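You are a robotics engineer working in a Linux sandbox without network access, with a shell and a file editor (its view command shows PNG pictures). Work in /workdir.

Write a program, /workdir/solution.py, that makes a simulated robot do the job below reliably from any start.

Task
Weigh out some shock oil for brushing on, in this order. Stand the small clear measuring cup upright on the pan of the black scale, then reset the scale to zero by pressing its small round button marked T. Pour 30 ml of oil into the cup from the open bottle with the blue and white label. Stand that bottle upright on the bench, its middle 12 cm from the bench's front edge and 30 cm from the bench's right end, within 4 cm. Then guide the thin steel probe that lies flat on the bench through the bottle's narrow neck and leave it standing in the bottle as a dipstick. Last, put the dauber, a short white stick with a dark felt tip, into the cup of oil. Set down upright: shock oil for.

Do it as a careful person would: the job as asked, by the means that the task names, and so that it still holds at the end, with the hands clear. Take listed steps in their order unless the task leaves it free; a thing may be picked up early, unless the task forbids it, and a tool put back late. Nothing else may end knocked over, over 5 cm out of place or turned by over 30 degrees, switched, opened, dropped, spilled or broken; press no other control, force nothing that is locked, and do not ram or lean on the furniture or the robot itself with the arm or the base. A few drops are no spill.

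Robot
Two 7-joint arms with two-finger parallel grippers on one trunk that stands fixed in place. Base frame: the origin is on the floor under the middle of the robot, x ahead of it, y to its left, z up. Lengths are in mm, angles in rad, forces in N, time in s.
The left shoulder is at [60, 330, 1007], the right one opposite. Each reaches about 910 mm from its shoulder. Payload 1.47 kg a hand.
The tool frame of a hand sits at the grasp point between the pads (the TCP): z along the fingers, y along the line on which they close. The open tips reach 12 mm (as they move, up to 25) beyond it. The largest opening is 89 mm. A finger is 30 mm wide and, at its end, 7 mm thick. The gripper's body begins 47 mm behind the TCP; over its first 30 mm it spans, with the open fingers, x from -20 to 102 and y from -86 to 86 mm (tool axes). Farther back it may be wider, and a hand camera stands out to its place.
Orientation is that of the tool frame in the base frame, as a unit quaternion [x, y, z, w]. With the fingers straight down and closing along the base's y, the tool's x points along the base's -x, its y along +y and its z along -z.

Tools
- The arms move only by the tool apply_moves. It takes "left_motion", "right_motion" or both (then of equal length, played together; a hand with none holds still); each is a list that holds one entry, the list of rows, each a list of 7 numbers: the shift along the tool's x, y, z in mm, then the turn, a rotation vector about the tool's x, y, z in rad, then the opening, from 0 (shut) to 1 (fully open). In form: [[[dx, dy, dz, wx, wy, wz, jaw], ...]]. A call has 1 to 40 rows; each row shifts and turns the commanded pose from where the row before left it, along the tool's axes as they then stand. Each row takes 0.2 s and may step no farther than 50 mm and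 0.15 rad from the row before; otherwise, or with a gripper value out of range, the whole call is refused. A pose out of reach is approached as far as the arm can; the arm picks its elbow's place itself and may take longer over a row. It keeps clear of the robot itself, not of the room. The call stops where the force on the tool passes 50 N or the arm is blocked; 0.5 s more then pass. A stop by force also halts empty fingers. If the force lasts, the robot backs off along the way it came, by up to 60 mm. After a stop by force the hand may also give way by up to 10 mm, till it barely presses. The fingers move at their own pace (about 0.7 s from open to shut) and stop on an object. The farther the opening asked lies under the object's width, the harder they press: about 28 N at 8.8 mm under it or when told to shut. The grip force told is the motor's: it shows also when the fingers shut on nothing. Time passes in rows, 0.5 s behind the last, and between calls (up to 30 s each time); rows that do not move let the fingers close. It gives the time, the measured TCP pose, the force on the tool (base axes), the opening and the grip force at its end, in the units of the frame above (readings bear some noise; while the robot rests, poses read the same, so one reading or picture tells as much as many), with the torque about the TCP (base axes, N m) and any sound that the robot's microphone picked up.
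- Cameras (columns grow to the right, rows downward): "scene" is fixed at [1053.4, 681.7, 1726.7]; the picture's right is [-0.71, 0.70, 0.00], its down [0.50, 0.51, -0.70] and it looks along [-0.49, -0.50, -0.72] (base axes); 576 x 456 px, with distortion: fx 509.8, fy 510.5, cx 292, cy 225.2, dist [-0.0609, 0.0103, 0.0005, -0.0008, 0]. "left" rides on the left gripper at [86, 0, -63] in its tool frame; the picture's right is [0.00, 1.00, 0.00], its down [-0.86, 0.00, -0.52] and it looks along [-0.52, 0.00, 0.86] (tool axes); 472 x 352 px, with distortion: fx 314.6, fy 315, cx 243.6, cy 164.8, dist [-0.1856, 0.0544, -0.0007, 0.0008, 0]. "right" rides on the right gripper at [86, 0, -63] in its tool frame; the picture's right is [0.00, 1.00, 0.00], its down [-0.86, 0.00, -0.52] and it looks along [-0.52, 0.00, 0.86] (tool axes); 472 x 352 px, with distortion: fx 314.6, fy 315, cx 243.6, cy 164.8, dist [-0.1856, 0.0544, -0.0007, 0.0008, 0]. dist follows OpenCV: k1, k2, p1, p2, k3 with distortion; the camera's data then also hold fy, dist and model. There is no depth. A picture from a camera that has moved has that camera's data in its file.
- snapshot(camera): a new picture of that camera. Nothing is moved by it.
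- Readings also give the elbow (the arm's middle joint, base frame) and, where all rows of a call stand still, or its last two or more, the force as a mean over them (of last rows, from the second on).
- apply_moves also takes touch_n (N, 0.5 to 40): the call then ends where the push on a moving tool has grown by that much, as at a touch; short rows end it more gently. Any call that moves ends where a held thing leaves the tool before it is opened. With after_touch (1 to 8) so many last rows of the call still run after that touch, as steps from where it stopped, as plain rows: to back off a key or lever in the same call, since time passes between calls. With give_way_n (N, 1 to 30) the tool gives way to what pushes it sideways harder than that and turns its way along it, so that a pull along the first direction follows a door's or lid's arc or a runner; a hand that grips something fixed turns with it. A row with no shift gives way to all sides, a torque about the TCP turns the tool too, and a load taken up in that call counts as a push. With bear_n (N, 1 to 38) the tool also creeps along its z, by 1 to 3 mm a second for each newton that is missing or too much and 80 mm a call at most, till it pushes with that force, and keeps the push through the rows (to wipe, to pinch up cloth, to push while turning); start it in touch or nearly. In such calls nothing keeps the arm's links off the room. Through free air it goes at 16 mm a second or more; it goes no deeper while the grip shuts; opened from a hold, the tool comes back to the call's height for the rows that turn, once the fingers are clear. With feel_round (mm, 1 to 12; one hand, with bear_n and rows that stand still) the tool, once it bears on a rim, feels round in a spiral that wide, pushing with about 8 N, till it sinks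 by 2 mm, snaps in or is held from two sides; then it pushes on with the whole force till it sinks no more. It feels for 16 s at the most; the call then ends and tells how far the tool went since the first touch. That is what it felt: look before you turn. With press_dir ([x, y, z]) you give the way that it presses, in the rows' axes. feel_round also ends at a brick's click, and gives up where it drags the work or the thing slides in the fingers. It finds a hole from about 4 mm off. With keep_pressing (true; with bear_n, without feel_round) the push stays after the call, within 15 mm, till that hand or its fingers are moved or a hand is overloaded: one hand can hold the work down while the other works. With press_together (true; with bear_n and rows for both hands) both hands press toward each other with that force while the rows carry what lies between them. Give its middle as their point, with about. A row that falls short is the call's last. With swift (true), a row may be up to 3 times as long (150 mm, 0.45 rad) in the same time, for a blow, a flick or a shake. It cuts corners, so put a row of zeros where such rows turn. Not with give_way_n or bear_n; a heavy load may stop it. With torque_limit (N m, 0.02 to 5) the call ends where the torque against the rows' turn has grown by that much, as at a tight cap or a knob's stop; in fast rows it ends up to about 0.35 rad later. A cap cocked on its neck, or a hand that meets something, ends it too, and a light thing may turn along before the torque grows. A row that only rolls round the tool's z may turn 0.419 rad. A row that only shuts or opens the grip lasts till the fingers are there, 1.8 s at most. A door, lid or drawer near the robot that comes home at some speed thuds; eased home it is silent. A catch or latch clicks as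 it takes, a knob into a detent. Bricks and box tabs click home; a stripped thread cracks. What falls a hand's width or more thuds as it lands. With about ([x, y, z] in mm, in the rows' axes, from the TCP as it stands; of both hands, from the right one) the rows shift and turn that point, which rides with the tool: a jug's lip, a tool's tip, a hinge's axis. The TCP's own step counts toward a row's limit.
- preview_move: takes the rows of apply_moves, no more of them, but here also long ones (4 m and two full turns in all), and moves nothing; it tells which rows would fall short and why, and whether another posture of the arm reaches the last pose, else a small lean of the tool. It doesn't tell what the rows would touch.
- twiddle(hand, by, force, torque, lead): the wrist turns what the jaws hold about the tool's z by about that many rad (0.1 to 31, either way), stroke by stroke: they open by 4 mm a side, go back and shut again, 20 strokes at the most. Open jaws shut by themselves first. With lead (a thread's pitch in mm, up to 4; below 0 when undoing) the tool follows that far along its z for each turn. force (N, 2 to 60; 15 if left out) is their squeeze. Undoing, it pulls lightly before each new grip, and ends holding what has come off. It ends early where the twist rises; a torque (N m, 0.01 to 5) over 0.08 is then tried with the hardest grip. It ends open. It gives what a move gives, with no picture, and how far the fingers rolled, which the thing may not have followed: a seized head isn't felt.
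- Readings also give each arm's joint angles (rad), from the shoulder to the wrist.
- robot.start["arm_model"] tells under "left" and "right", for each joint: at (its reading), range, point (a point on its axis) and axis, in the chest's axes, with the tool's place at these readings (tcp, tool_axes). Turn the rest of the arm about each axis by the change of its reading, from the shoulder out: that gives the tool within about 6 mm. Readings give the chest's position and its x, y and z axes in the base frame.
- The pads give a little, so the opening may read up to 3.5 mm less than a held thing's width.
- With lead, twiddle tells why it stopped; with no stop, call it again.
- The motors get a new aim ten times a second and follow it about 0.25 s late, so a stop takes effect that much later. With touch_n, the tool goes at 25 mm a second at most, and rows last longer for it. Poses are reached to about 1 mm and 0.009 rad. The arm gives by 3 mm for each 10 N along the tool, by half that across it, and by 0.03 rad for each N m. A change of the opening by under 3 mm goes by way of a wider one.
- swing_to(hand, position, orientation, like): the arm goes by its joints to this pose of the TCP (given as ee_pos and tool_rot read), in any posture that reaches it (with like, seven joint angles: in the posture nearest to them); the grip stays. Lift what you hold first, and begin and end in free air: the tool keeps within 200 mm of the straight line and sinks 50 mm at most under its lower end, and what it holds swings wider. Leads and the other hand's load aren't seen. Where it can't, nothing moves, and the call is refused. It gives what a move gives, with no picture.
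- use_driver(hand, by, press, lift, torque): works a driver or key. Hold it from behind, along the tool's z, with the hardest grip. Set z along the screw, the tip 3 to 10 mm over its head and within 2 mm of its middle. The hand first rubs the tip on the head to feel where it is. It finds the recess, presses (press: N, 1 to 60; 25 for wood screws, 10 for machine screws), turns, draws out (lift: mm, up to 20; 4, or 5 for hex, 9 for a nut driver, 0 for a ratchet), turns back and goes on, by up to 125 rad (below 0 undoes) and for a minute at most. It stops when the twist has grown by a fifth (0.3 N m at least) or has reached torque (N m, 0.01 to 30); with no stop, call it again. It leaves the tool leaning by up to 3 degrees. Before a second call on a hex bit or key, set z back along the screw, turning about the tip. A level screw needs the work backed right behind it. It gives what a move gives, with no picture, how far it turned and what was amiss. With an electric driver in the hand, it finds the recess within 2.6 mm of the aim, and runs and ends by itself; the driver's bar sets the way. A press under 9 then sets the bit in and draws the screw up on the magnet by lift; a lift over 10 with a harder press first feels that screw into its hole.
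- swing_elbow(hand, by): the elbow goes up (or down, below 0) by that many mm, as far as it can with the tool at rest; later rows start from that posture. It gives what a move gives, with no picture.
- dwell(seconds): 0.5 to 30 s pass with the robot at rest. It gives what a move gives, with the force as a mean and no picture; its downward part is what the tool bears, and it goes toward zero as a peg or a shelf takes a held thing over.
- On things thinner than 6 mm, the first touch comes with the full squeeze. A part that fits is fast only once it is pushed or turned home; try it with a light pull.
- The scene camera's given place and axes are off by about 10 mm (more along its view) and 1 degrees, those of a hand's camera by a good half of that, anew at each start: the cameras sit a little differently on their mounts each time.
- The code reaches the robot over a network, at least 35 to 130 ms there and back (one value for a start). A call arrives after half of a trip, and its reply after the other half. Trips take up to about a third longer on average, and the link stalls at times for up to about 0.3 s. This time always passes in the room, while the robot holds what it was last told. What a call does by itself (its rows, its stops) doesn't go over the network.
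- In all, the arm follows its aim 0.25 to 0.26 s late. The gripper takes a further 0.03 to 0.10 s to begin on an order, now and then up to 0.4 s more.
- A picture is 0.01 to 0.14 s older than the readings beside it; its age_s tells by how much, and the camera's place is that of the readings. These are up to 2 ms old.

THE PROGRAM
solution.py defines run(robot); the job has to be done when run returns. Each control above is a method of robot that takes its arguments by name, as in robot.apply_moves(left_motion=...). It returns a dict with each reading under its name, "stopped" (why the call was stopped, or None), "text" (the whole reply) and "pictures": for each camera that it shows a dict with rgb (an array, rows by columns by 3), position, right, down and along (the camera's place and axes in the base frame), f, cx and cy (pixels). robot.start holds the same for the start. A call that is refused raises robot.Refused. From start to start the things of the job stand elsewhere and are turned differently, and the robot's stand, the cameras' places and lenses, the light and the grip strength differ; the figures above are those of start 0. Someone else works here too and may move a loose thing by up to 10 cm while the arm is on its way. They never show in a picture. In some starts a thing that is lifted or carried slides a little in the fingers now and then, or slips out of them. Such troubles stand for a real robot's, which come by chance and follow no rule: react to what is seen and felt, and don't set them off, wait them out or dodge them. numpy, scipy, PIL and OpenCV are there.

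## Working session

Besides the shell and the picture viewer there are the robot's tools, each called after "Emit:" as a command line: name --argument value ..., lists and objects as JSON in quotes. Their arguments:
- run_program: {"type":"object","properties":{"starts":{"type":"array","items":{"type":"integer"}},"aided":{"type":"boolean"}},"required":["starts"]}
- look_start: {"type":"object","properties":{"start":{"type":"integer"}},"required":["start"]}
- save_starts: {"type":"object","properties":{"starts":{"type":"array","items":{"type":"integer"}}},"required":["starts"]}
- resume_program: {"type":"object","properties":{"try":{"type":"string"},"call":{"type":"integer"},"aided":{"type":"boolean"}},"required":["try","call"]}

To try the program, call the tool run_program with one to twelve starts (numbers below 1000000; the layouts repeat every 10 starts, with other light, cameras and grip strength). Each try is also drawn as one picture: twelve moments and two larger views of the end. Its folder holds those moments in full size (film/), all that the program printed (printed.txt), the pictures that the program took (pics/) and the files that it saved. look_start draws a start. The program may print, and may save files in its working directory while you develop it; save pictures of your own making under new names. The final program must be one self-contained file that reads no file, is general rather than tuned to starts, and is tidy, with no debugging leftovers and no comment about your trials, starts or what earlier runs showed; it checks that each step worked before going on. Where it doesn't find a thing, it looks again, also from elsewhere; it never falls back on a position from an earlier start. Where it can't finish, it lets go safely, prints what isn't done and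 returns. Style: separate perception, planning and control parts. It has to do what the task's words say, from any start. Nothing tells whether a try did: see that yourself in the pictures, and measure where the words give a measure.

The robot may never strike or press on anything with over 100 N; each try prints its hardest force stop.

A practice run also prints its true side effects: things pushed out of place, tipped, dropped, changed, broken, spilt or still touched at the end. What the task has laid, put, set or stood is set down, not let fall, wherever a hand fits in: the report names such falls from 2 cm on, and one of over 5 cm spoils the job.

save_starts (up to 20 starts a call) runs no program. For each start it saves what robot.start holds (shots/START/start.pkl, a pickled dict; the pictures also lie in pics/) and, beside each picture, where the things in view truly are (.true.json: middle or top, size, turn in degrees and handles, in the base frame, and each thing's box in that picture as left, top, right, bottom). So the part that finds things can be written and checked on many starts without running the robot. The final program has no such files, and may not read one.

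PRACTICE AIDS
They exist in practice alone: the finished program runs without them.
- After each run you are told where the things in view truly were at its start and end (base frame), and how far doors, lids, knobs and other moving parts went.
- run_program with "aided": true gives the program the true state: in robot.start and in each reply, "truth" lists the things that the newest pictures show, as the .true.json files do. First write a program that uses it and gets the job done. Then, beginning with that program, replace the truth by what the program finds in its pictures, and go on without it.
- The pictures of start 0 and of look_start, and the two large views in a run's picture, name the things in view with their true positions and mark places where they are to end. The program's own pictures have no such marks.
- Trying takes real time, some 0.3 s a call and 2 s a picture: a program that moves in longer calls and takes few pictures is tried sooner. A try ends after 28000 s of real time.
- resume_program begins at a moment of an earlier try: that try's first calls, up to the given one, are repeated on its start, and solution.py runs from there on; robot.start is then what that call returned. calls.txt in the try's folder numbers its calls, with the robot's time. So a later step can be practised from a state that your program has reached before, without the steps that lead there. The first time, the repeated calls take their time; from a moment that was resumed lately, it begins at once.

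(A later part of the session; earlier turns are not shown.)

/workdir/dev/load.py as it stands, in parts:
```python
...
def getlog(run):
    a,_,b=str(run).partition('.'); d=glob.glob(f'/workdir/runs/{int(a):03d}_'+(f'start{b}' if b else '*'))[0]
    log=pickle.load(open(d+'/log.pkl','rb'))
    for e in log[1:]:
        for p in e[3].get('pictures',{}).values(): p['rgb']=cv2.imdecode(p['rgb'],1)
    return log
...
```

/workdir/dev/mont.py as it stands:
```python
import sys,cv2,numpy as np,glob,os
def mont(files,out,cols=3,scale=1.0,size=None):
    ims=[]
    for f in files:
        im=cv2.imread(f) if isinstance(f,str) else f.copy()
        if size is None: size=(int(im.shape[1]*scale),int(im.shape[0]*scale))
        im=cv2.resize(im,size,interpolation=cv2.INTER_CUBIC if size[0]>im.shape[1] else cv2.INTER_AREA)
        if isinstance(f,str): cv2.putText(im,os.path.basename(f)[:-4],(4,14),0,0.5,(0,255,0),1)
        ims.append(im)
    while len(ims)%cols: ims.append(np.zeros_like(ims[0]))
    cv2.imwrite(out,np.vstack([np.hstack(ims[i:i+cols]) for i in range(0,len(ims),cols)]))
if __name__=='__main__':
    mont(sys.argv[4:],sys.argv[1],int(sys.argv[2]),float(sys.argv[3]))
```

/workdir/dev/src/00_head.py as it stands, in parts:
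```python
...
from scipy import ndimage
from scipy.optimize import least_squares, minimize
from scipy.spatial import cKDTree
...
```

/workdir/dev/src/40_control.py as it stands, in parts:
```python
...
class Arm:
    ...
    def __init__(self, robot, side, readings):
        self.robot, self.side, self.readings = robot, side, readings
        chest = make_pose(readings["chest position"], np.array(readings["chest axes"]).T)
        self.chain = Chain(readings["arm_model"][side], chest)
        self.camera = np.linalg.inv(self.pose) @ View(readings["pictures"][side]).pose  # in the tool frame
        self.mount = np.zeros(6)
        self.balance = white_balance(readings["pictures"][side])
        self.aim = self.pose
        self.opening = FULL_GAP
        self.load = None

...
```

View /workdir/runs/030_start71/film.png

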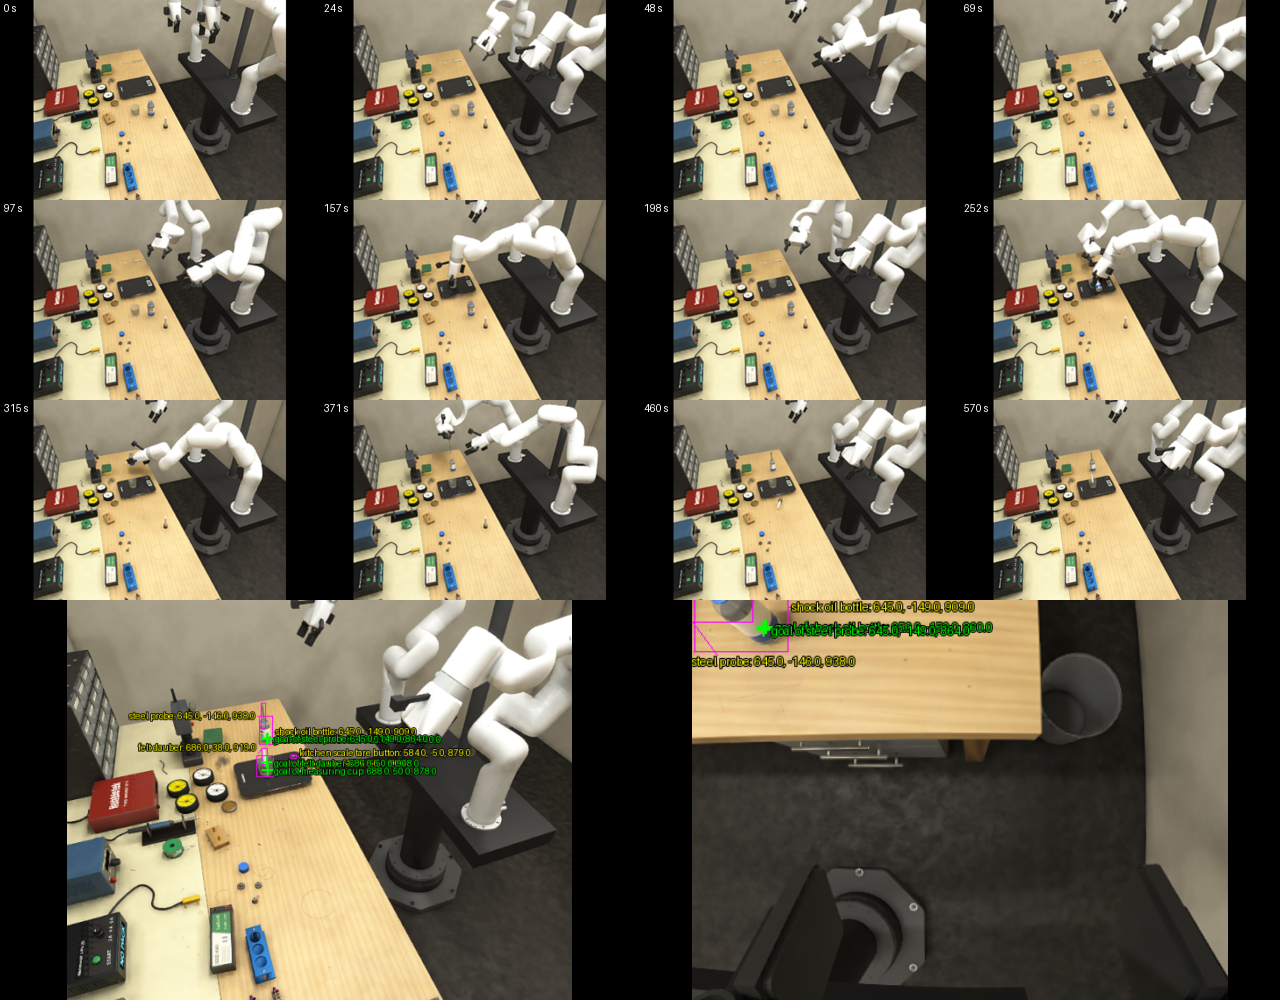

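```bash
cd /workdir/dev; cat calls.py load.py; python calls.py 030_start62 92 112 2>&1 | cut -c1-220
```

```text
from load import *
import sys
lo,hi=int(sys.argv[2]),int(sys.argv[3]); t=0
for i,(n,st,k,r,info) in enumerate(getlog(sys.argv[1])):
    if lo<=i<hi:
        if n=='snapshot': print(i,'snap',k['camera'],st[-30:],[(t['name'][-6:],t['centre'],t.get('tilt')) for t in r.get('truth',[]) if t['name'] in ('measuring cup','shock oil bottle','felt dauber','steel probe')])
        elif 't' in r: print(i,round(r['t'],1),n[:5],st[-40:],*[f"| {np.round(r[h+'_ee_pos'],1)} g{r[h+'_finger_gap']:.1f} F{np.round(r[h+'_wrist_force'],1)}" for h in HANDS],(r.get('stopped') or '')[:80],r.get('heard') or '')
import glob,pickle,json,time,os
for _f in sorted(glob.glob('/workdir/dev/src/*.py')): exec(compile(open(_f).read(),_f,'exec'))
from mont import mont
np.set_printoptions(precision=2,suppress=True,linewidth=200)
rad=np.radians
def start(s): return pickle.load(open(f'/workdir/shots/{s}/start.pkl','rb'))
def truth0(s):
    th={}
    for c in ('scene','left','right'):
        for t in json.load(open(f'/workdir/shots/{s}/pics/000_{c}.true.json'))['things']: th[t['name']]=t
    return th
def truth_room(s):
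    th=truth0(s%10)
    r=Room(); b=th['bench front']['top']; r.bench=make_pose([b[0]-125,b[1]-600,860])
    r.scale=make_pose(np.array(th['kitchen scale pan']['top'])-PAN)
    for T,n in ((CUP,'measuring cup'),(BOTTLE,'shock oil bottle'),(DAUBER,'felt dauber')): r.things[T]=make_pose([*th[n]['centre'][:2],860])
    r.things[PROBE]=make_pose(np.array(th['steel probe']['centre'])+[75,0,-0.5],turn([0,-np.pi/2,0]))
    return r
def getlog(run):
    a,_,b=str(run).partition('.'); d=glob.glob(f'/workdir/runs/{int(a):03d}_'+(f'start{b}' if b else '*'))[0]
    log=pickle.load(open(d+'/log.pkl','rb'))
    for e in log[1:]:
        for p in e[3].get('pictures',{}).values(): p['rgb']=cv2.imdecode(p['rgb'],1)
    return log
def shots(run,has=''):
    for i,(n,st,k,r,info) in enumerate(getlog(run)):
        if n=='snapshot' and has in st:
            c=k['camera']; yield i,st,c,r['pictures'][c],info,{t['name']:t for t in r.get('truth',[])}
def label(rgb,txt):
    im=np.ascontiguousarray(np.clip(rgb,0,255).astype(np.uint8)[...,::-1]); cv2.putText(im,txt,(3,13),0,0.45,(0,255,0),1); return im
TH={t.name:t for t in (CUP,BOTTLE,DAUBER,PROBE)}
NAMES={CUP:'measuring cup',BOTTLE:'shock oil bottle',DAUBER:'felt dauber',PROBE:'steel probe'}
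def rebuild(log,i):
    """state after call i; room as at the last snapshot"""
    class R: start=log[0][3]
    w=Job(R); info=None
    for e in log[1:i+1]:
        if e[0]!='snapshot': w.readings.update(e[3])
        elif e[4]: info=e[4]
    w.room.scale=info['scale']; w.room.clutter=20; w.room.things={TH[n]:p for n,p in info['things'].items()}
    w.room.bench=info['bench']
    for a in w.arms:
        a.aim=a.pose; a.mount=info['mount'][a.side]; a.opening=a.gap
        if a.side in info['load']: n,p,o=info['load'][a.side]; a.load=Load(TH[n],grip_for(TH[n],o),p,o)
    return w
def yp(p): return (round(np.degrees(tool_yaw(p))),round(np.degrees(np.arcsin(-p[2,2]))))
Traceback (most recent call last):
  File "/workdir/dev/calls.py", line 4, in <module>
    for i,(n,st,k,r,info) in enumerate(getlog(sys.argv[1])):
                                       ~~~~~~^^^^^^^^^^^^^
  File "/workdir/dev/load.py", line 20, in getlog
    a,_,b=str(run).partition('.'); d=glob.glob(f'/workdir/runs/{int(a):03d}_'+(f'start{b}' if b else '*'))[0]
                                                                ~~~^^^
ValueError: invalid literal for int() with base 10: '030_start62'
```

```bash
cd /workdir/dev; export OMP_NUM_THREADS=1 OPENBLAS_NUM_THREADS=1; python calls.py 30.62 92 112 2>&1 | cut -c1-260; python - <<'E'
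from load import *
log=getlog('30.62')
for i in range(96,106):
    n,st,k,r,info=log[i]
    if n!='snapshot': print(i,np.round(r['left_joint angles'],2), r['text'][:300].replace('\n',' | ') if i==104 else '')
print(np.array(log[0][3]['arm_model']['left']['range']).T)
E
```

```text
92 snap right _scale/look_at_scale/look/view [('ng cup', [687.0, -1.0, 903.0], 0), ('bottle', [783.0, 186.0, 909.0], 0), (' probe', [626.0, -320.0, 863.0], 89), ('dauber', [724.0, 343.0, 895.0], 0)]
93 195.7 apply park/travel/move | [ 420.6  380.  1121.9] g70.1 F[-0.5 -1.1  0. ] | [ 524.   -66.7 1059.7] g89.1 F[0.4 0.9 0.5]  
94 198.4 swing park/travel/swing | [ 420.6  379.8 1121.9] g70.1 F[0.4 0.9 0.2] | [ 420.1 -380.4 1139.6] g89.1 F[0.6 0.2 0.1]  
95 199.7 apply park/travel/move | [ 420.6  380.  1121.9] g70.1 F[-0.1 -0.6 -0.8] | [ 420.4 -380.  1120. ] g89.1 F[0.1 0.3 0.6]  
96 213.2 apply pour_oil/pick/take_up/travel/move | [ 705.2  202.9 1010. ] g80.2 F[-0.4 -0.1 -0.5] | [ 420.4 -380.1 1120.1] g89.1 F[ 0.  -0.3 -0.7]  
97 snap left il/pick/take_up/reach_for/view [('ng cup', [687.0, -1.0, 903.0], 0), ('bottle', [783.0, 186.0, 909.0], 0), (' probe', [626.0, -320.0, 863.0], 89), ('dauber', [724.0, 343.0, 895.0], 0)]
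98 215.2 apply pour_oil/pick/take_up/reach_for/move | [747.7 194.7 953.6] g80.2 F[-0.1  0.5 -0.1] | [ 420.4 -380.1 1120. ] g89.1 F[ 0.3  0.1 -0.5]  
99 snap left il/pick/take_up/reach_for/view [('ng cup', [687.0, -1.0, 903.0], 0), ('bottle', [783.0, 186.0, 909.0], 0), (' probe', [626.0, -320.0, 863.0], 89), ('dauber', [724.0, 343.0, 895.0], 0)]
100 218.8 apply pour_oil/pick/take_up/reach_for/move | [783.3 188.1 908. ] g80.2 F[-0.3 -0.3 -0.7] | [ 420.4 -380.1 1120. ] g89.1 F[ 0.  -0.1  0.3]  
101 snap left il/pick/take_up/reach_for/view [('ng cup', [687.0, -1.0, 903.0], 0), ('bottle', [783.0, 186.0, 909.0], 0), (' probe', [626.0, -320.0, 863.0], 89), ('dauber', [724.0, 343.0, 895.0], 0)]
102 220.2 apply pour_oil/pick/take_up/reach_for/move | [783.2 188.1 908.1] g80.2 F[0.1 0.6 0.5] | [ 420.4 -380.1 1120. ] g89.1 F[ 0.  -0.3 -0.7]  
103 221.4 apply pour_oil/pick/take_up/set_opening | [783.2 188.1 908.2] g35.4 F[-0.7 -0.3  0.8] | [ 420.4 -380.  1120. ] g89.1 F[ 0.8  0.4 -0.1]  
104 223.5 apply pour_oil/pick/take_up/move | [784.3 187.3 958.8] g22.9 F[ 0.6 -0.1  3.6] | [ 420.3 -380.  1120.1] g89.1 F[-0.6 -0.5  0.1]  
105 224.7 apply wind_up/free_hands/put_back/move | [783.4 188.1 959.1] g22.3 F[ 1.2 -0.9  5.8] | [ 420.4 -380.  1120.1] g89.1 F[-0.9  0.   0.8]  
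106 226.1 apply wind_up/free_hands/put_back/touch | [782.7 188.5 960.1] g20.8 F[-0.4 -0.2  2.4] | [ 420.4 -380.1 1120. ] g89.1 F[ 0.3  0.4 -0.4] stopped in row 4 (left hand): the force on the tool changed by as much as was as 
107 227.3 apply p/free_hands/put_back/let_go/set_opening | [782.3 189.1 959.2] g70.4 F[0.5 0.3 0.3] | [ 420.4 -380.1 1120. ] g89.1 F[-0.3  0.1  0. ]  
108 229.6 apply wind_up/free_hands/put_back/let_go/move | [ 744.7  195.9 1008.9] g70.4 F[-0.1  0.2 -0.1] | [ 420.5 -380.  1120. ] g89.1 F[ 0.7 -0.3 -0.2]  
109 233.3 apply wind_up/park/travel/move | [ 420.2  378.8 1123.5] g70.4 F[ 0.   0.5 -0.8] | [ 420.4 -380.  1120. ] g89.1 F[ 0.3 -0.2  0. ]  
110 234.6 apply survey/look/travel/move | [ 422.   378.5 1143.3] g88.8 F[ 1.4 -0.1 -0.5] | [ 420.4 -380.  1120. ] g89.1 F[ 0.  -0.5  0.3]  
111 237.8 swing survey/look/travel/swing | [ 478.3  405.9 1059.7] g88.8 F[0.1 0.7 0.6] | [ 420.4 -380.  1120. ] g89.1 F[ 0.1  0.5 -0.3]  
96 [ 0.45  0.29 -0.32  2.19 -0.22 -0.43  0.25] 
98 [ 0.39  0.52 -0.28  2.02 -0.21 -0.51  0.29] 
100 [ 0.35  0.72 -0.25  1.85 -0.2  -0.52  0.3 ] 
102 [ 0.35  0.72 -0.25  1.85 -0.2  -0.52  0.3 ] 
103 [ 0.35  0.72 -0.25  1.85 -0.2  -0.52  0.3 ] 
104 [ 0.33  0.61 -0.22  1.86 -0.24 -0.44  0.31] t: 223.5 | left_ee_pos: [784.3, 187.3, 958.8] | left_tool_rot: [0.847, -0.081, 0.523, 0.053] | left_wrist_force: [0.6, -0.1, 3.6] | left_moment: [-0.02, -0.03, 0.01] | left_finger_gap: 22.9 | left_gripper_force: 7.4 | left_joint angles: [0.326, 0.609, -0.218, 1.855, -0.237, -0.438, 0.311] | left_elbow: [261.6, 271.
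105 [ 0.33  0.6  -0.22  1.86 -0.24 -0.42  0.31] 
[[-3.05 -2.02 -3.05 -0.05 -3.05 -1.66 -3.05]
 [ 3.05  2.06  3.05  3.16  3.05  3.11  3.05]]
```

```bash
cd /workdir/dev; cat src/*.py > /tmp/final.py; python - <<'E'
import ast,re,collections
src=open('/tmp/final.py').read(); t=ast.parse(src)
defs=[]
for n in ast.walk(t):
    if isinstance(n,(ast.FunctionDef,ast.ClassDef)): defs.append(n.name)
for n in t.body:
    if isinstance(n,ast.Assign):
        for x in ast.walk(n.targets[0]):
            if isinstance(x,ast.Name): defs.append(x.id)
    if isinstance(n,(ast.Import,ast.ImportFrom)): defs+=[a.asname or a.name for a in n.names]
cnt=collections.Counter(re.findall(r'[A-Za-z_]\w*',src))
print('once:',[d for d in defs if cnt[d]<2])
# unused args / locals
for f in ast.walk(t):
    if isinstance(f,ast.FunctionDef):
        loads={x.id for x in ast.walk(f) if isinstance(x,ast.Name) and isinstance(x.ctx,ast.Load)}
        stores={x.id for x in ast.walk(f) if isinstance(x,ast.Name) and isinstance(x.ctx,ast.Store)}|{a.arg for a in f.args.args}
        u=stores-loads-{'_','self'}
        if u: print(f.name,u)
# attributes stored never loaded
st={x.attr for x in ast.walk(t) if isinstance(x,ast.Attribute) and isinstance(x.ctx,ast.Store)}
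ld={x.attr for x in ast.walk(t) if isinstance(x,ast.Attribute) and isinstance(x.ctx,ast.Load)}
print(st-ld)
print(re.findall(r'\n{4,}',src), [w for w in ('truth','open(','pickle','debug','trial','start 0','TODO') if w in src])
E
grep -n "trial" /tmp/final.py | head -30
```

```text
once: ['run', 'minimize']
set()
[] ['trial']
405:        scale, trial = unpack(values)
409:            view.remount(trial)
649:def refine(thing, views, to_poses, values, steps, strain=lambda trials: 0):
653:        trials = values + share * offsets
654:        ratings = likeness(thing, to_poses(trials), views, 1.5 * share) - strain(trials)
655:        values = trials[np.argmax(ratings)]
738:    def strain(trials):
739:        return np.abs(trials - place) @ [0.001, 0.001, 0.0015 * thing.height]
742:    trials = np.array([[*spot, place[2] + spin * steps[2]]
744:    best = trials[np.argmax(likeness(thing, to_poses(trials), views, 3.0) - strain(trials))]
849:    def to_poses(trials):  # a trial holds shifts along the thing, across it and towards a pad, and a turn
850:        turns = Rotation.from_rotvec(np.outer(trials[:, 3], [0, 1, 0])).as_matrix()
851:        feet = pivot + trials[:, [1, 2, 0]] @ held[:3, :3].T + turns @ (held[:3, 3] - pivot)
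854:    def strain(trials):
855:        return np.abs(trials) @ [0.0005, 0, 0.004, 0.25] + 0.001 * trials[:, 1] ** 2
859:    trials = np.array(list(itertools.product(np.arange(-48, 13, 3), np.arange(-9, 10, 3), [0], spins)))
860:    starts = peaks(likeness(thing, to_poses(trials), views, 2.5) - strain(trials), trials, 2)
```

```bash
cd /workdir/dev; sed -i 's/import least_squares, minimize/import least_squares/' src/00_head.py
sed -i 's/scale, trial = unpack/scale, seat = unpack/; s/view.remount(trial)/view.remount(seat)/' src/22_scale.py
sed -i 's/\btrials\b/guesses/g; s/# a trial holds/# a guess holds/; s/\bstarts\b/seeds/g' src/25_things.py
cat src/*.py > /tmp/final.py; awk 'length>120 {print FILENAME": "FNR": "$0}' src/*.py; grep -n -A1 "guesses = np.array(\[\[" src/25_things.py; grep -n "trial\|starts" /tmp/final.py
```

```text
211:    guesses = np.array([[*spot, place[2] + spin * steps[2]]
212-                       for spot in grid_round(place, 15, 3) for spin in range(-6, 7, 2)])
```

```bash
cd /workdir/dev; sed -i '212s/^ */                        /' src/25_things.py; sed -n 205,216p src/25_things.py; cat src/*.py > ../solution.py; python -m py_compile ../solution.py; tail -20 ../solution.py; cp ../solution.py final_a.py
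```

```text
def track_lying(thing, views, room, place):
    def strain(guesses):
        return np.abs(guesses - place) @ [0.001, 0.001, 0.0015 * thing.height]

    to_poses, steps = functools.partial(lying, room, thing), np.array([1.5, 1.5, 3 / thing.height])
    guesses = np.array([[*spot, place[2] + spin * steps[2]]
                        for spot in grid_round(place, 15, 3) for spin in range(-6, 7, 2)])
    best = guesses[np.argmax(likeness(thing, to_poses(guesses), views, 3.0) - strain(guesses))]
    rating, best = refine(thing, views, to_poses, best, steps, strain)
    return rating, to_poses(best[None])[0]

            raise Trouble("the dauber's weight does not show on the scale")


def describe(step):
    return step.__name__.replace("_", " ")


def run(robot):
    job, mishaps = Job(robot), []
    for _ in range(MOST_MISHAPS + 2):
        try:
            job.wind_up()
            if len(mishaps) <= MOST_MISHAPS and all(mishaps.count(each) < MOST_REPEATS for each in mishaps):
                job.work()
            break
        except (Trouble, robot.Refused) as trouble:
            mishaps.append(str(trouble))
            print(f"Mishap: {trouble}.")
    left = job.steps_left()
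    print(f"Not done: {', '.join(map(describe, left))}." if left else f"Done, with {job.oil} g of oil in the cup.")
```

Emit:
run_program --starts '[200,311,422,533,644,755,866,977,1088,1199]'

```text
start 200: the program ran to its end; ended at 454 s after 297 calls; force stops 0; side effects: none; picture: runs/031_start200/film.png
truly, at the start (base frame, mm): measuring cup middle [692.0, 233.0, 885.0], turned 98.0 degrees; kitchen scale pan top [638.0, 0.0, 878.0], turned -90.0 degrees; kitchen scale tare button middle [534.0, -55.0, 879.0], slid to -0.0 (shut 0.0, open 2.0); shock oil bottle middle [581.0, 236.0, 909.0], turned -122.0 degrees; bench front top [605.0, 100.0, 860.0], turned -90.0 degrees; steel probe middle [575.0, -320.0, 863.0], turned -90.0 degrees; shock oil top [581.0, 236.0, 864.0], turned -122.0 degrees; felt dauber middle [492.0, 402.0, 895.0], turned -155.0 degrees; kitchen scale middle [620.0, 0.0, 869.0], turned -90.0 degrees
truly, at the end (base frame, mm): measuring cup middle [638.0, -1.0, 903.0], turned 106.0 degrees; kitchen scale pan top [638.0, 0.0, 878.0], turned -90.0 degrees; kitchen scale tare button middle [534.0, -55.0, 879.0], slid to -0.0 (shut 0.0, open 2.0); shock oil bottle middle [597.0, -199.0, 909.0], turned -171.0 degrees; bench front top [605.0, 100.0, 860.0], turned -90.0 degrees; steel probe middle [595.0, -196.0, 938.0], turned -169.0 degrees; shock oil top [597.0, -199.0, 864.0], turned -171.0 degrees; felt dauber middle [637.0, -2.0, 917.0], turned 166.0 degrees; pinion gear middle [747.0, 389.0, 865.0], turned -40.0 degrees; pinion gear middle [763.0, 428.0, 865.0], turned -90.0 degrees; oil bottle cap middle [770.0, 330.0, 867.0], turned -90.0 degrees; steering wheel of the transmitter middle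 [811.0, -218.0, 1016.0], turned to -0.0 degrees (shut 0.0, open 35.0); sponge middle [770.0, -253.0, 876.0]; pinion gear middle [786.0, 378.0, 865.0], turned 10.0 degrees
truly, parts that move: kitchen scale tare button slides from 0 (shut) to 2 (open) mm: -0 at the start, -0 to 1.4 on the way, -0 at the end; steering wheel of the transmitter turns from 0 (shut) to 35 (open) degrees: -0 at the start, -0 to -0 on the way, -0 at the end; transmitter switch slides from 0 (shut) to 8 (open) mm: 0 at the start, 0 to 0 on the way, 0 at the end; battery hatch turns from 0 (shut) to 150 (open) degrees: -0 at the start, -0 to -0 on the way, -0 at the end; throttle trigger slides from 0 (shut) to 12 (open) mm: -0 at the start, -0 to -0 on the way, -0 at the end
Done, with 29 g of oil in the cup.

start 311: the program ran to its end; ended at 441 s after 280 calls; force stops 0; side effects: none; picture: runs/031_start311/film.png
truly, at the start (base frame, mm): measuring cup middle [724.0, 264.0, 885.0], turned 153.0 degrees; kitchen scale pan top [688.0, 50.0, 878.0], turned -90.0 degrees; kitchen scale tare button middle [584.0, -5.0, 879.0], slid to -0.0 (shut 0.0, open 2.0); shock oil bottle middle [646.0, 298.0, 909.0], turned 146.0 degrees; bench front top [655.0, 150.0, 860.0], turned -90.0 degrees; steel probe middle [625.0, -270.0, 863.0], turned -90.0 degrees; shock oil top [646.0, 298.0, 864.0], turned 146.0 degrees; felt dauber middle [603.0, 405.0, 895.0], turned 143.0 degrees; kitchen scale middle [670.0, 50.0, 869.0], turned -90.0 degrees
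truly, at the end (base frame, mm): measuring cup middle [687.0, 49.0, 903.0], turned 119.0 degrees; kitchen scale pan top [688.0, 50.0, 878.0], turned -90.0 degrees; kitchen scale tare button middle [584.0, -5.0, 879.0], slid to -0.0 (shut 0.0, open 2.0); shock oil bottle middle [646.0, -148.0, 909.0], turned 95.0 degrees; bench front top [655.0, 150.0, 860.0], turned -90.0 degrees; steel probe middle [645.0, -147.0, 938.0], turned -163.0 degrees; shock oil top [646.0, -148.0, 864.0], turned 95.0 degrees; felt dauber middle [687.0, 48.0, 917.0], turned 111.0 degrees
truly, parts that move: kitchen scale tare button slides from 0 (shut) to 2 (open) mm: -0 at the start, -0 to 1.4 on the way, -0 at the end; steering wheel of the transmitter turns from 0 (shut) to 35 (open) degrees: -0 at the start, -0 to -0 on the way, -0 at the end; transmitter switch slides from 0 (shut) to 8 (open) mm: 0 at the start, 0 to 0 on the way, 0 at the end; battery hatch turns from 0 (shut) to 150 (open) degrees: -0 at the start, -0 to -0 on the way, -0 at the end; throttle trigger slides from 0 (shut) to 12 (open) mm: -0 at the start, -0 to -0 on the way, -0 at the end
Done, with 30 g of oil in the cup.

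start 422: the program ran to its end; ended at 464 s after 286 calls; force stops 0; side effects: none; picture: runs/031_start422/film.png
truly, at the start (base frame, mm): measuring cup middle [662.0, 175.0, 885.0], turned 145.0 degrees; kitchen scale pan top [688.0, 0.0, 878.0], turned -90.0 degrees; kitchen scale tare button middle [584.0, -55.0, 879.0], slid to -0.0 (shut 0.0, open 2.0); shock oil bottle middle [783.0, 186.0, 909.0], turned 147.0 degrees; bench front top [655.0, 100.0, 860.0], turned -90.0 degrees; steel probe middle [625.0, -320.0, 863.0], turned -90.0 degrees; shock oil top [783.0, 186.0, 864.0], turned 147.0 degrees; felt dauber middle [724.0, 343.0, 895.0], turned -67.0 degrees
truly, at the end (base frame, mm): measuring cup middle [686.0, 0.0, 903.0], turned 130.0 degrees; kitchen scale pan top [688.0, 0.0, 878.0], turned -90.0 degrees; kitchen scale tare button middle [584.0, -55.0, 879.0], slid to -0.0 (shut 0.0, open 2.0); shock oil bottle middle [646.0, -197.0, 909.0], turned 117.0 degrees; bench front top [655.0, 100.0, 860.0], turned -90.0 degrees; steel probe middle [649.0, -197.0, 938.0], turned 179.0 degrees; shock oil top [646.0, -197.0, 864.0], turned 117.0 degrees; felt dauber middle [687.0, 0.0, 917.0], turned -96.0 degrees
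truly, parts that move: kitchen scale tare button slides from 0 (shut) to 2 (open) mm: -0 at the start, -0 to 1.4 on the way, -0 at the end; transmitter switch slides from 0 (shut) to 8 (open) mm: 0 at the start, 0 to 0 on the way, 0 at the end; steering wheel of the transmitter turns from 0 (shut) to 35 (open) degrees: -0 at the start, -0 to -0 on the way, -0 at the end; battery hatch turns from 0 (shut) to 150 (open) degrees: -0 at the start, -0 to -0 on the way, -0 at the end; throttle trigger slides from 0 (shut) to 12 (open) mm: -0 at the start, -0 to -0 on the way, -0 at the end
Done, with 30 g of oil in the cup.

start 533: the program ran to its end; ended at 468 s after 294 calls; force stops 0; side effects: none; picture: runs/031_start533/film.png
truly, at the start (base frame, mm): measuring cup middle [730.0, 225.0, 885.0], turned -107.0 degrees; kitchen scale pan top [638.0, 0.0, 878.0], turned -90.0 degrees; kitchen scale tare button middle [534.0, -55.0, 879.0], slid to -0.0 (shut 0.0, open 2.0); shock oil bottle middle [632.0, 245.0, 909.0], turned 54.0 degrees; bench front top [605.0, 100.0, 860.0], turned -90.0 degrees; steel probe middle [575.0, -320.0, 863.0], turned -90.0 degrees; shock oil top [632.0, 245.0, 864.0], turned 54.0 degrees; felt dauber middle [536.0, 281.0, 895.0], turned -118.0 degrees; kitchen scale middle [620.0, 0.0, 869.0], turned -90.0 degrees
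truly, at the end (base frame, mm): measuring cup middle [637.0, 1.0, 903.0], turned -99.0 degrees; kitchen scale pan top [638.0, 0.0, 878.0], turned -90.0 degrees; kitchen scale tare button middle [534.0, -55.0, 879.0], slid to -0.0 (shut 0.0, open 2.0); shock oil bottle middle [596.0, -198.0, 909.0], turned 108.0 degrees; bench front top [605.0, 100.0, 860.0], turned -90.0 degrees; steel probe middle [598.0, -195.0, 938.0], turned -171.0 degrees; shock oil top [596.0, -198.0, 864.0], turned 108.0 degrees; felt dauber middle [636.0, 0.0, 917.0], turned -141.0 degrees; pinion gear middle [747.0, 389.0, 865.0], turned -40.0 degrees; pinion gear middle [763.0, 428.0, 865.0], turned -90.0 degrees; oil bottle cap middle [770.0, 330.0, 867.0], turned -90.0 degrees; steering wheel of the transmitter middle [811.0, -218.0, 1016.0], turned to -0.0 degrees (shut 0.0, open 35.0); pinion gear middle [786.0, 378.0, 865.0], turned 10.0 degrees; sponge middle [770.0, -253.0, 876.0]
truly, parts that move: kitchen scale tare button slides from 0 (shut) to 2 (open) mm: -0 at the start, -0 to 1.4 on the way, -0 at the end; steering wheel of the transmitter turns from 0 (shut) to 35 (open) degrees: -0 at the start, -0 to -0 on the way, -0 at the end; transmitter switch slides from 0 (shut) to 8 (open) mm: 0 at the start, 0 to 0 on the way, 0 at the end; battery hatch turns from 0 (shut) to 150 (open) degrees: -0 at the start, -0 to -0 on the way, -0 at the end; throttle trigger slides from 0 (shut) to 12 (open) mm: -0 at the start, -0 to -0 on the way, -0 at the end
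Done, with 30 g of oil in the cup.

start 644: the program ran to its end; ended at 448 s after 277 calls; force stops 0; side effects: none; picture: runs/031_start644/film.png
truly, at the start (base frame, mm): measuring cup middle [603.0, 223.0, 885.0], turned 36.0 degrees; kitchen scale pan top [688.0, 50.0, 878.0], turned -90.0 degrees; kitchen scale tare button middle [584.0, -5.0, 879.0], slid to -0.0 (shut 0.0, open 2.0); shock oil bottle middle [677.0, 269.0, 909.0], turned 146.0 degrees; bench front top [655.0, 150.0, 860.0], turned -90.0 degrees; steel probe middle [625.0, -270.0, 863.0], turned -90.0 degrees; shock oil top [677.0, 269.0, 864.0], turned 146.0 degrees; felt dauber middle [568.0, 552.0, 895.0], turned -104.0 degrees
truly, at the end (base frame, mm): measuring cup middle [686.0, 50.0, 903.0], turned 24.0 degrees; kitchen scale pan top [688.0, 50.0, 878.0], turned -90.0 degrees; kitchen scale tare button middle [584.0, -5.0, 879.0], slid to -0.0 (shut 0.0, open 2.0); shock oil bottle middle [644.0, -148.0, 909.0], turned 113.0 degrees; bench front top [655.0, 150.0, 860.0], turned -90.0 degrees; steel probe middle [642.0, -146.0, 938.0], turned -175.0 degrees; shock oil top [644.0, -148.0, 864.0], turned 113.0 degrees; felt dauber middle [686.0, 50.0, 917.0], turned -152.0 degrees
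truly, parts that move: kitchen scale tare button slides from 0 (shut) to 2 (open) mm: -0 at the start, -0 to 1.4 on the way, -0 at the end; steering wheel of the transmitter turns from 0 (shut) to 35 (open) degrees: -0 at the start, -0 to -0 on the way, -0 at the end; transmitter switch slides from 0 (shut) to 8 (open) mm: 0 at the start, 0 to 0 on the way, 0 at the end; battery hatch turns from 0 (shut) to 150 (open) degrees: -0 at the start, -0 to -0 on the way, -0 at the end; throttle trigger slides from 0 (shut) to 12 (open) mm: -0 at the start, -0 to -0 on the way, -0 at the end
Done, with 29 g of oil in the cup.

start 755: the program ran to its end; ended at 464 s after 285 calls; force stops 0; side effects: none; picture: runs/031_start755/film.png
truly, at the start (base frame, mm): measuring cup middle [683.0, 247.0, 885.0], turned -110.0 degrees; kitchen scale pan top [688.0, 50.0, 878.0], turned -90.0 degrees; kitchen scale tare button middle [584.0, -5.0, 879.0], slid to -0.0 (shut 0.0, open 2.0); shock oil bottle middle [783.0, 237.0, 909.0], turned 174.0 degrees; bench front top [655.0, 150.0, 860.0], turned -90.0 degrees; steel probe middle [625.0, -270.0, 863.0], turned -90.0 degrees; shock oil top [783.0, 237.0, 864.0], turned 174.0 degrees; felt dauber middle [690.0, 442.0, 895.0], turned 14.0 degrees
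truly, at the end (base frame, mm): measuring cup middle [688.0, 50.0, 903.0], turned -127.0 degrees; kitchen scale pan top [688.0, 50.0, 878.0], turned -90.0 degrees; kitchen scale tare button middle [584.0, -5.0, 879.0], slid to -0.0 (shut 0.0, open 2.0); shock oil bottle middle [646.0, -150.0, 909.0], turned 142.0 degrees; bench front top [655.0, 150.0, 860.0], turned -90.0 degrees; steel probe middle [648.0, -148.0, 938.0], turned -163.0 degrees; shock oil top [646.0, -150.0, 864.0], turned 142.0 degrees; felt dauber middle [687.0, 48.0, 917.0], turned -20.0 degrees
truly, parts that move: kitchen scale tare button slides from 0 (shut) to 2 (open) mm: -0 at the start, -0 to 1.4 on the way, -0 at the end; steering wheel of the transmitter turns from 0 (shut) to 35 (open) degrees: -0 at the start, -0 to -0 on the way, -0 at the end; transmitter switch slides from 0 (shut) to 8 (open) mm: 0 at the start, 0 to 0 on the way, 0 at the end; battery hatch turns from 0 (shut) to 150 (open) degrees: -0 at the start, -0 to -0 on the way, -0 at the end; throttle trigger slides from 0 (shut) to 12 (open) mm: -0 at the start, -0 to -0 on the way, -0 at the end
Done, with 30 g of oil in the cup.

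start 866: the program ran to its end; ended at 448 s after 275 calls; force stops 0; side effects: none; picture: runs/031_start866/film.png
truly, at the start (base frame, mm): measuring cup middle [690.0, 164.0, 885.0], turned 130.0 degrees; kitchen scale pan top [738.0, 0.0, 878.0], turned -90.0 degrees; kitchen scale tare button middle [634.0, -55.0, 879.0], slid to -0.0 (shut 0.0, open 2.0); shock oil bottle middle [810.0, 238.0, 909.0], turned -121.0 degrees; bench front top [705.0, 100.0, 860.0], turned -90.0 degrees; steel probe middle [675.0, -320.0, 863.0], turned -90.0 degrees; shock oil top [810.0, 238.0, 864.0], turned -121.0 degrees; felt dauber middle [693.0, 438.0, 895.0], turned -104.0 degrees
truly, at the end (base frame, mm): measuring cup middle [737.0, 1.0, 903.0], turned 119.0 degrees; kitchen scale pan top [738.0, 0.0, 878.0], turned -90.0 degrees; kitchen scale tare button middle [634.0, -55.0, 879.0], slid to -0.0 (shut 0.0, open 2.0); shock oil bottle middle [696.0, -198.0, 909.0], turned -154.0 degrees; bench front top [705.0, 100.0, 860.0], turned -90.0 degrees; steel probe middle [693.0, -199.0, 938.0], turned -169.0 degrees; shock oil top [696.0, -198.0, 864.0], turned -154.0 degrees; felt dauber middle [738.0, 1.0, 917.0], turned -135.0 degrees
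truly, parts that move: kitchen scale tare button slides from 0 (shut) to 2 (open) mm: -0 at the start, -0 to 1.4 on the way, -0 at the end; steering wheel of the transmitter turns from 0 (shut) to 35 (open) degrees: -0 at the start, -0 to -0 on the way, -0 at the end; transmitter switch slides from 0 (shut) to 8 (open) mm: 0 at the start, 0 to 0 on the way, 0 at the end; battery hatch turns from 0 (shut) to 150 (open) degrees: -0 at the start, -0 to -0 on the way, -0 at the end; throttle trigger slides from 0 (shut) to 12 (open) mm: -0 at the start, -0 to -0 on the way, -0 at the end
Done, with 29 g of oil in the cup.

start 977: the program ran to its end; ended at 499 s after 291 calls; force stops 0; side effects: none; picture: runs/031_start977/film.png
truly, at the start (base frame, mm): measuring cup middle [766.0, 222.0, 885.0], turned -15.0 degrees; kitchen scale pan top [688.0, 0.0, 878.0], turned -90.0 degrees; kitchen scale tare button middle [584.0, -55.0, 879.0], slid to -0.0 (shut 0.0, open 2.0); shock oil bottle middle [696.0, 201.0, 909.0], turned -87.0 degrees; bench front top [655.0, 100.0, 860.0], turned -90.0 degrees; steel probe middle [625.0, -320.0, 863.0], turned -90.0 degrees; shock oil top [696.0, 201.0, 864.0], turned -87.0 degrees; felt dauber middle [622.0, 128.0, 895.0], turned -117.0 degrees
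truly, at the end (base frame, mm): measuring cup middle [688.0, 0.0, 903.0], turned -33.0 degrees; kitchen scale pan top [688.0, 0.0, 878.0], turned -90.0 degrees; kitchen scale tare button middle [584.0, -55.0, 879.0], slid to -0.0 (shut 0.0, open 2.0); shock oil bottle middle [645.0, -201.0, 909.0], turned -88.0 degrees; bench front top [655.0, 100.0, 860.0], turned -90.0 degrees; steel probe middle [642.0, -201.0, 938.0], turned -169.0 degrees; shock oil top [645.0, -201.0, 864.0], turned -88.0 degrees; felt dauber middle [688.0, 0.0, 917.0], turned -135.0 degrees
truly, parts that move: kitchen scale tare button slides from 0 (shut) to 2 (open) mm: -0 at the start, -0 to 1.4 on the way, -0 at the end; steering wheel of the transmitter turns from 0 (shut) to 35 (open) degrees: -0 at the start, -0 to -0 on the way, -0 at the end; transmitter switch slides from 0 (shut) to 8 (open) mm: 0 at the start, 0 to 0 on the way, 0 at the end; battery hatch turns from 0 (shut) to 150 (open) degrees: -0 at the start, -0 to -0 on the way, -0 at the end; throttle trigger slides from 0 (shut) to 12 (open) mm: -0 at the start, -0 to -0 on the way, -0 at the end
Done, with 29 g of oil in the cup.

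start 1088: the program ran to its end; ended at 448 s after 288 calls; force stops 0; side effects: none; picture: runs/031_start1088/film.png
truly, at the start (base frame, mm): measuring cup middle [703.0, 186.0, 885.0], turned -167.0 degrees; kitchen scale pan top [738.0, 50.0, 878.0], turned -90.0 degrees; kitchen scale tare button middle [634.0, -5.0, 879.0], slid to -0.0 (shut 0.0, open 2.0); shock oil bottle middle [821.0, 292.0, 909.0], turned -39.0 degrees; bench front top [705.0, 150.0, 860.0], turned -90.0 degrees; steel probe middle [675.0, -270.0, 863.0], turned -90.0 degrees; shock oil top [821.0, 292.0, 864.0], turned -39.0 degrees; felt dauber middle [614.0, 239.0, 895.0], turned -173.0 degrees
truly, at the end (base frame, mm): measuring cup middle [737.0, 52.0, 903.0], turned -131.0 degrees; kitchen scale pan top [738.0, 50.0, 878.0], turned -90.0 degrees; kitchen scale tare button middle [634.0, -5.0, 879.0], slid to -0.0 (shut 0.0, open 2.0); shock oil bottle middle [696.0, -148.0, 909.0], turned -58.0 degrees; bench front top [705.0, 150.0, 860.0], turned -90.0 degrees; steel probe middle [694.0, -149.0, 938.0], turned -172.0 degrees; shock oil top [696.0, -148.0, 864.0], turned -58.0 degrees; felt dauber middle [737.0, 51.0, 917.0], turned 174.0 degrees
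truly, parts that move: kitchen scale tare button slides from 0 (shut) to 2 (open) mm: -0 at the start, -0 to 1.4 on the way, -0 at the end; steering wheel of the transmitter turns from 0 (shut) to 35 (open) degrees: -0 at the start, -0 to -0 on the way, -0 at the end; transmitter switch slides from 0 (shut) to 8 (open) mm: 0 at the start, 0 to 0 on the way, 0 at the end; battery hatch turns from 0 (shut) to 150 (open) degrees: -0 at the start, -0 to -0 on the way, -0 at the end; throttle trigger slides from 0 (shut) to 12 (open) mm: -0 at the start, -0 to -0 on the way, -0 at the end
Done, with 29 g of oil in the cup.

start 1199: the program ran to its end; ended at 432 s after 277 calls; force stops 0; side effects: none; picture: runs/031_start1199/film.png
truly, at the start (base frame, mm): measuring cup middle [747.0, 197.0, 885.0], turned -125.0 degrees; kitchen scale pan top [688.0, 50.0, 878.0], turned -90.0 degrees; kitchen scale tare button middle [584.0, -5.0, 879.0], slid to -0.0 (shut 0.0, open 2.0); shock oil bottle middle [676.0, 268.0, 909.0], turned 74.0 degrees; bench front top [655.0, 150.0, 860.0], turned -90.0 degrees; steel probe middle [625.0, -270.0, 863.0], turned -90.0 degrees; shock oil top [676.0, 268.0, 864.0], turned 74.0 degrees; felt dauber middle [561.0, 164.0, 895.0], turned 117.0 degrees
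truly, at the end (base frame, mm): measuring cup middle [686.0, 51.0, 903.0], turned -153.0 degrees; kitchen scale pan top [688.0, 50.0, 878.0], turned -90.0 degrees; kitchen scale tare button middle [584.0, -5.0, 879.0], slid to -0.0 (shut 0.0, open 2.0); shock oil bottle middle [645.0, -147.0, 909.0], turned 41.0 degrees; bench front top [655.0, 150.0, 860.0], turned -90.0 degrees; steel probe middle [643.0, -149.0, 938.0], turned -180.0 degrees; shock oil top [645.0, -147.0, 864.0], turned 41.0 degrees; felt dauber middle [684.0, 49.0, 917.0], turned 112.0 degrees
truly, parts that move: kitchen scale tare button slides from 0 (shut) to 2 (open) mm: -0 at the start, -0 to 1.5 on the way, -0 at the end; steering wheel of the transmitter turns from 0 (shut) to 35 (open) degrees: -0 at the start, -0 to -0 on the way, -0 at the end; transmitter switch slides from 0 (shut) to 8 (open) mm: 0 at the start, 0 to 0 on the way, 0 at the end; battery hatch turns from 0 (shut) to 150 (open) degrees: -0 at the start, -0 to -0 on the way, -0 at the end; throttle trigger slides from 0 (shut) to 12 (open) mm: -0 at the start, -0 to -0 on the way, -0 at the end
Done, with 29 g of oil in the cup.
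```

```bash
cd /workdir; cmp solution.py dev/final_a.py && echo same; wc -l solution.py; ls runs | grep ^031; ls runs/031_start200; ls runs/031_start200/pics | grep -c png; ls runs/031_start200/pics | tail -8; ls runs/031_start200/film; cat runs/031_start*/printed.txt; head -5 runs/031_start200/calls.txt; cat dev/mont.py
```

```text
same
1958 solution.py
031_start1088
031_start1199
031_start200
031_start311
031_start422
031_start533
031_start644
031_start755
031_start866
031_start977
calls.txt
film
film.png
pics
printed.txt
solution.py
105
306_left.json
306_left.png
315_right.json
315_right.png
316_left.json
316_left.png
332_right.json
332_right.png
00_0s.png
01_25s.png
02_42s.png
03_68s.png
04_86s.png
05_139s.png
06_168s.png
07_212s.png
08_249s.png
09_308s.png
10_368s.png
11_454s.png
Done, with 29 g of oil in the cup.
Done, with 29 g of oil in the cup.
Done, with 29 g of oil in the cup.
Done, with 30 g of oil in the cup.
Done, with 30 g of oil in the cup.
Done, with 30 g of oil in the cup.
Done, with 29 g of oil in the cup.
Done, with 30 g of oil in the cup.
Done, with 29 g of oil in the cup.
Done, with 29 g of oil in the cup.
1 6.2 s apply_moves
2 8.3 s apply_moves
3 11.5 s swing_to
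4 12.6 s apply_moves
5 13.9 s apply_moves
import sys,cv2,numpy as np,glob,os
def mont(files,out,cols=3,scale=1.0,size=None):
    ims=[]
    for f in files:
        im=cv2.imread(f) if isinstance(f,str) else f.copy()
        if size is None: size=(int(im.shape[1]*scale),int(im.shape[0]*scale))
        im=cv2.resize(im,size,interpolation=cv2.INTER_CUBIC if size[0]>im.shape[1] else cv2.INTER_AREA)
        if isinstance(f,str): cv2.putText(im,os.path.basename(f)[:-4],(4,14),0,0.5,(0,255,0),1)
        ims.append(im)
    while len(ims)%cols: ims.append(np.zeros_like(ims[0]))
    cv2.imwrite(out,np.vstack([np.hstack(ims[i:i+cols]) for i in range(0,len(ims),cols)]))
if __name__=='__main__':
    mont(sys.argv[4:],sys.argv[1],int(sys.argv[2]),float(sys.argv[3]))
```

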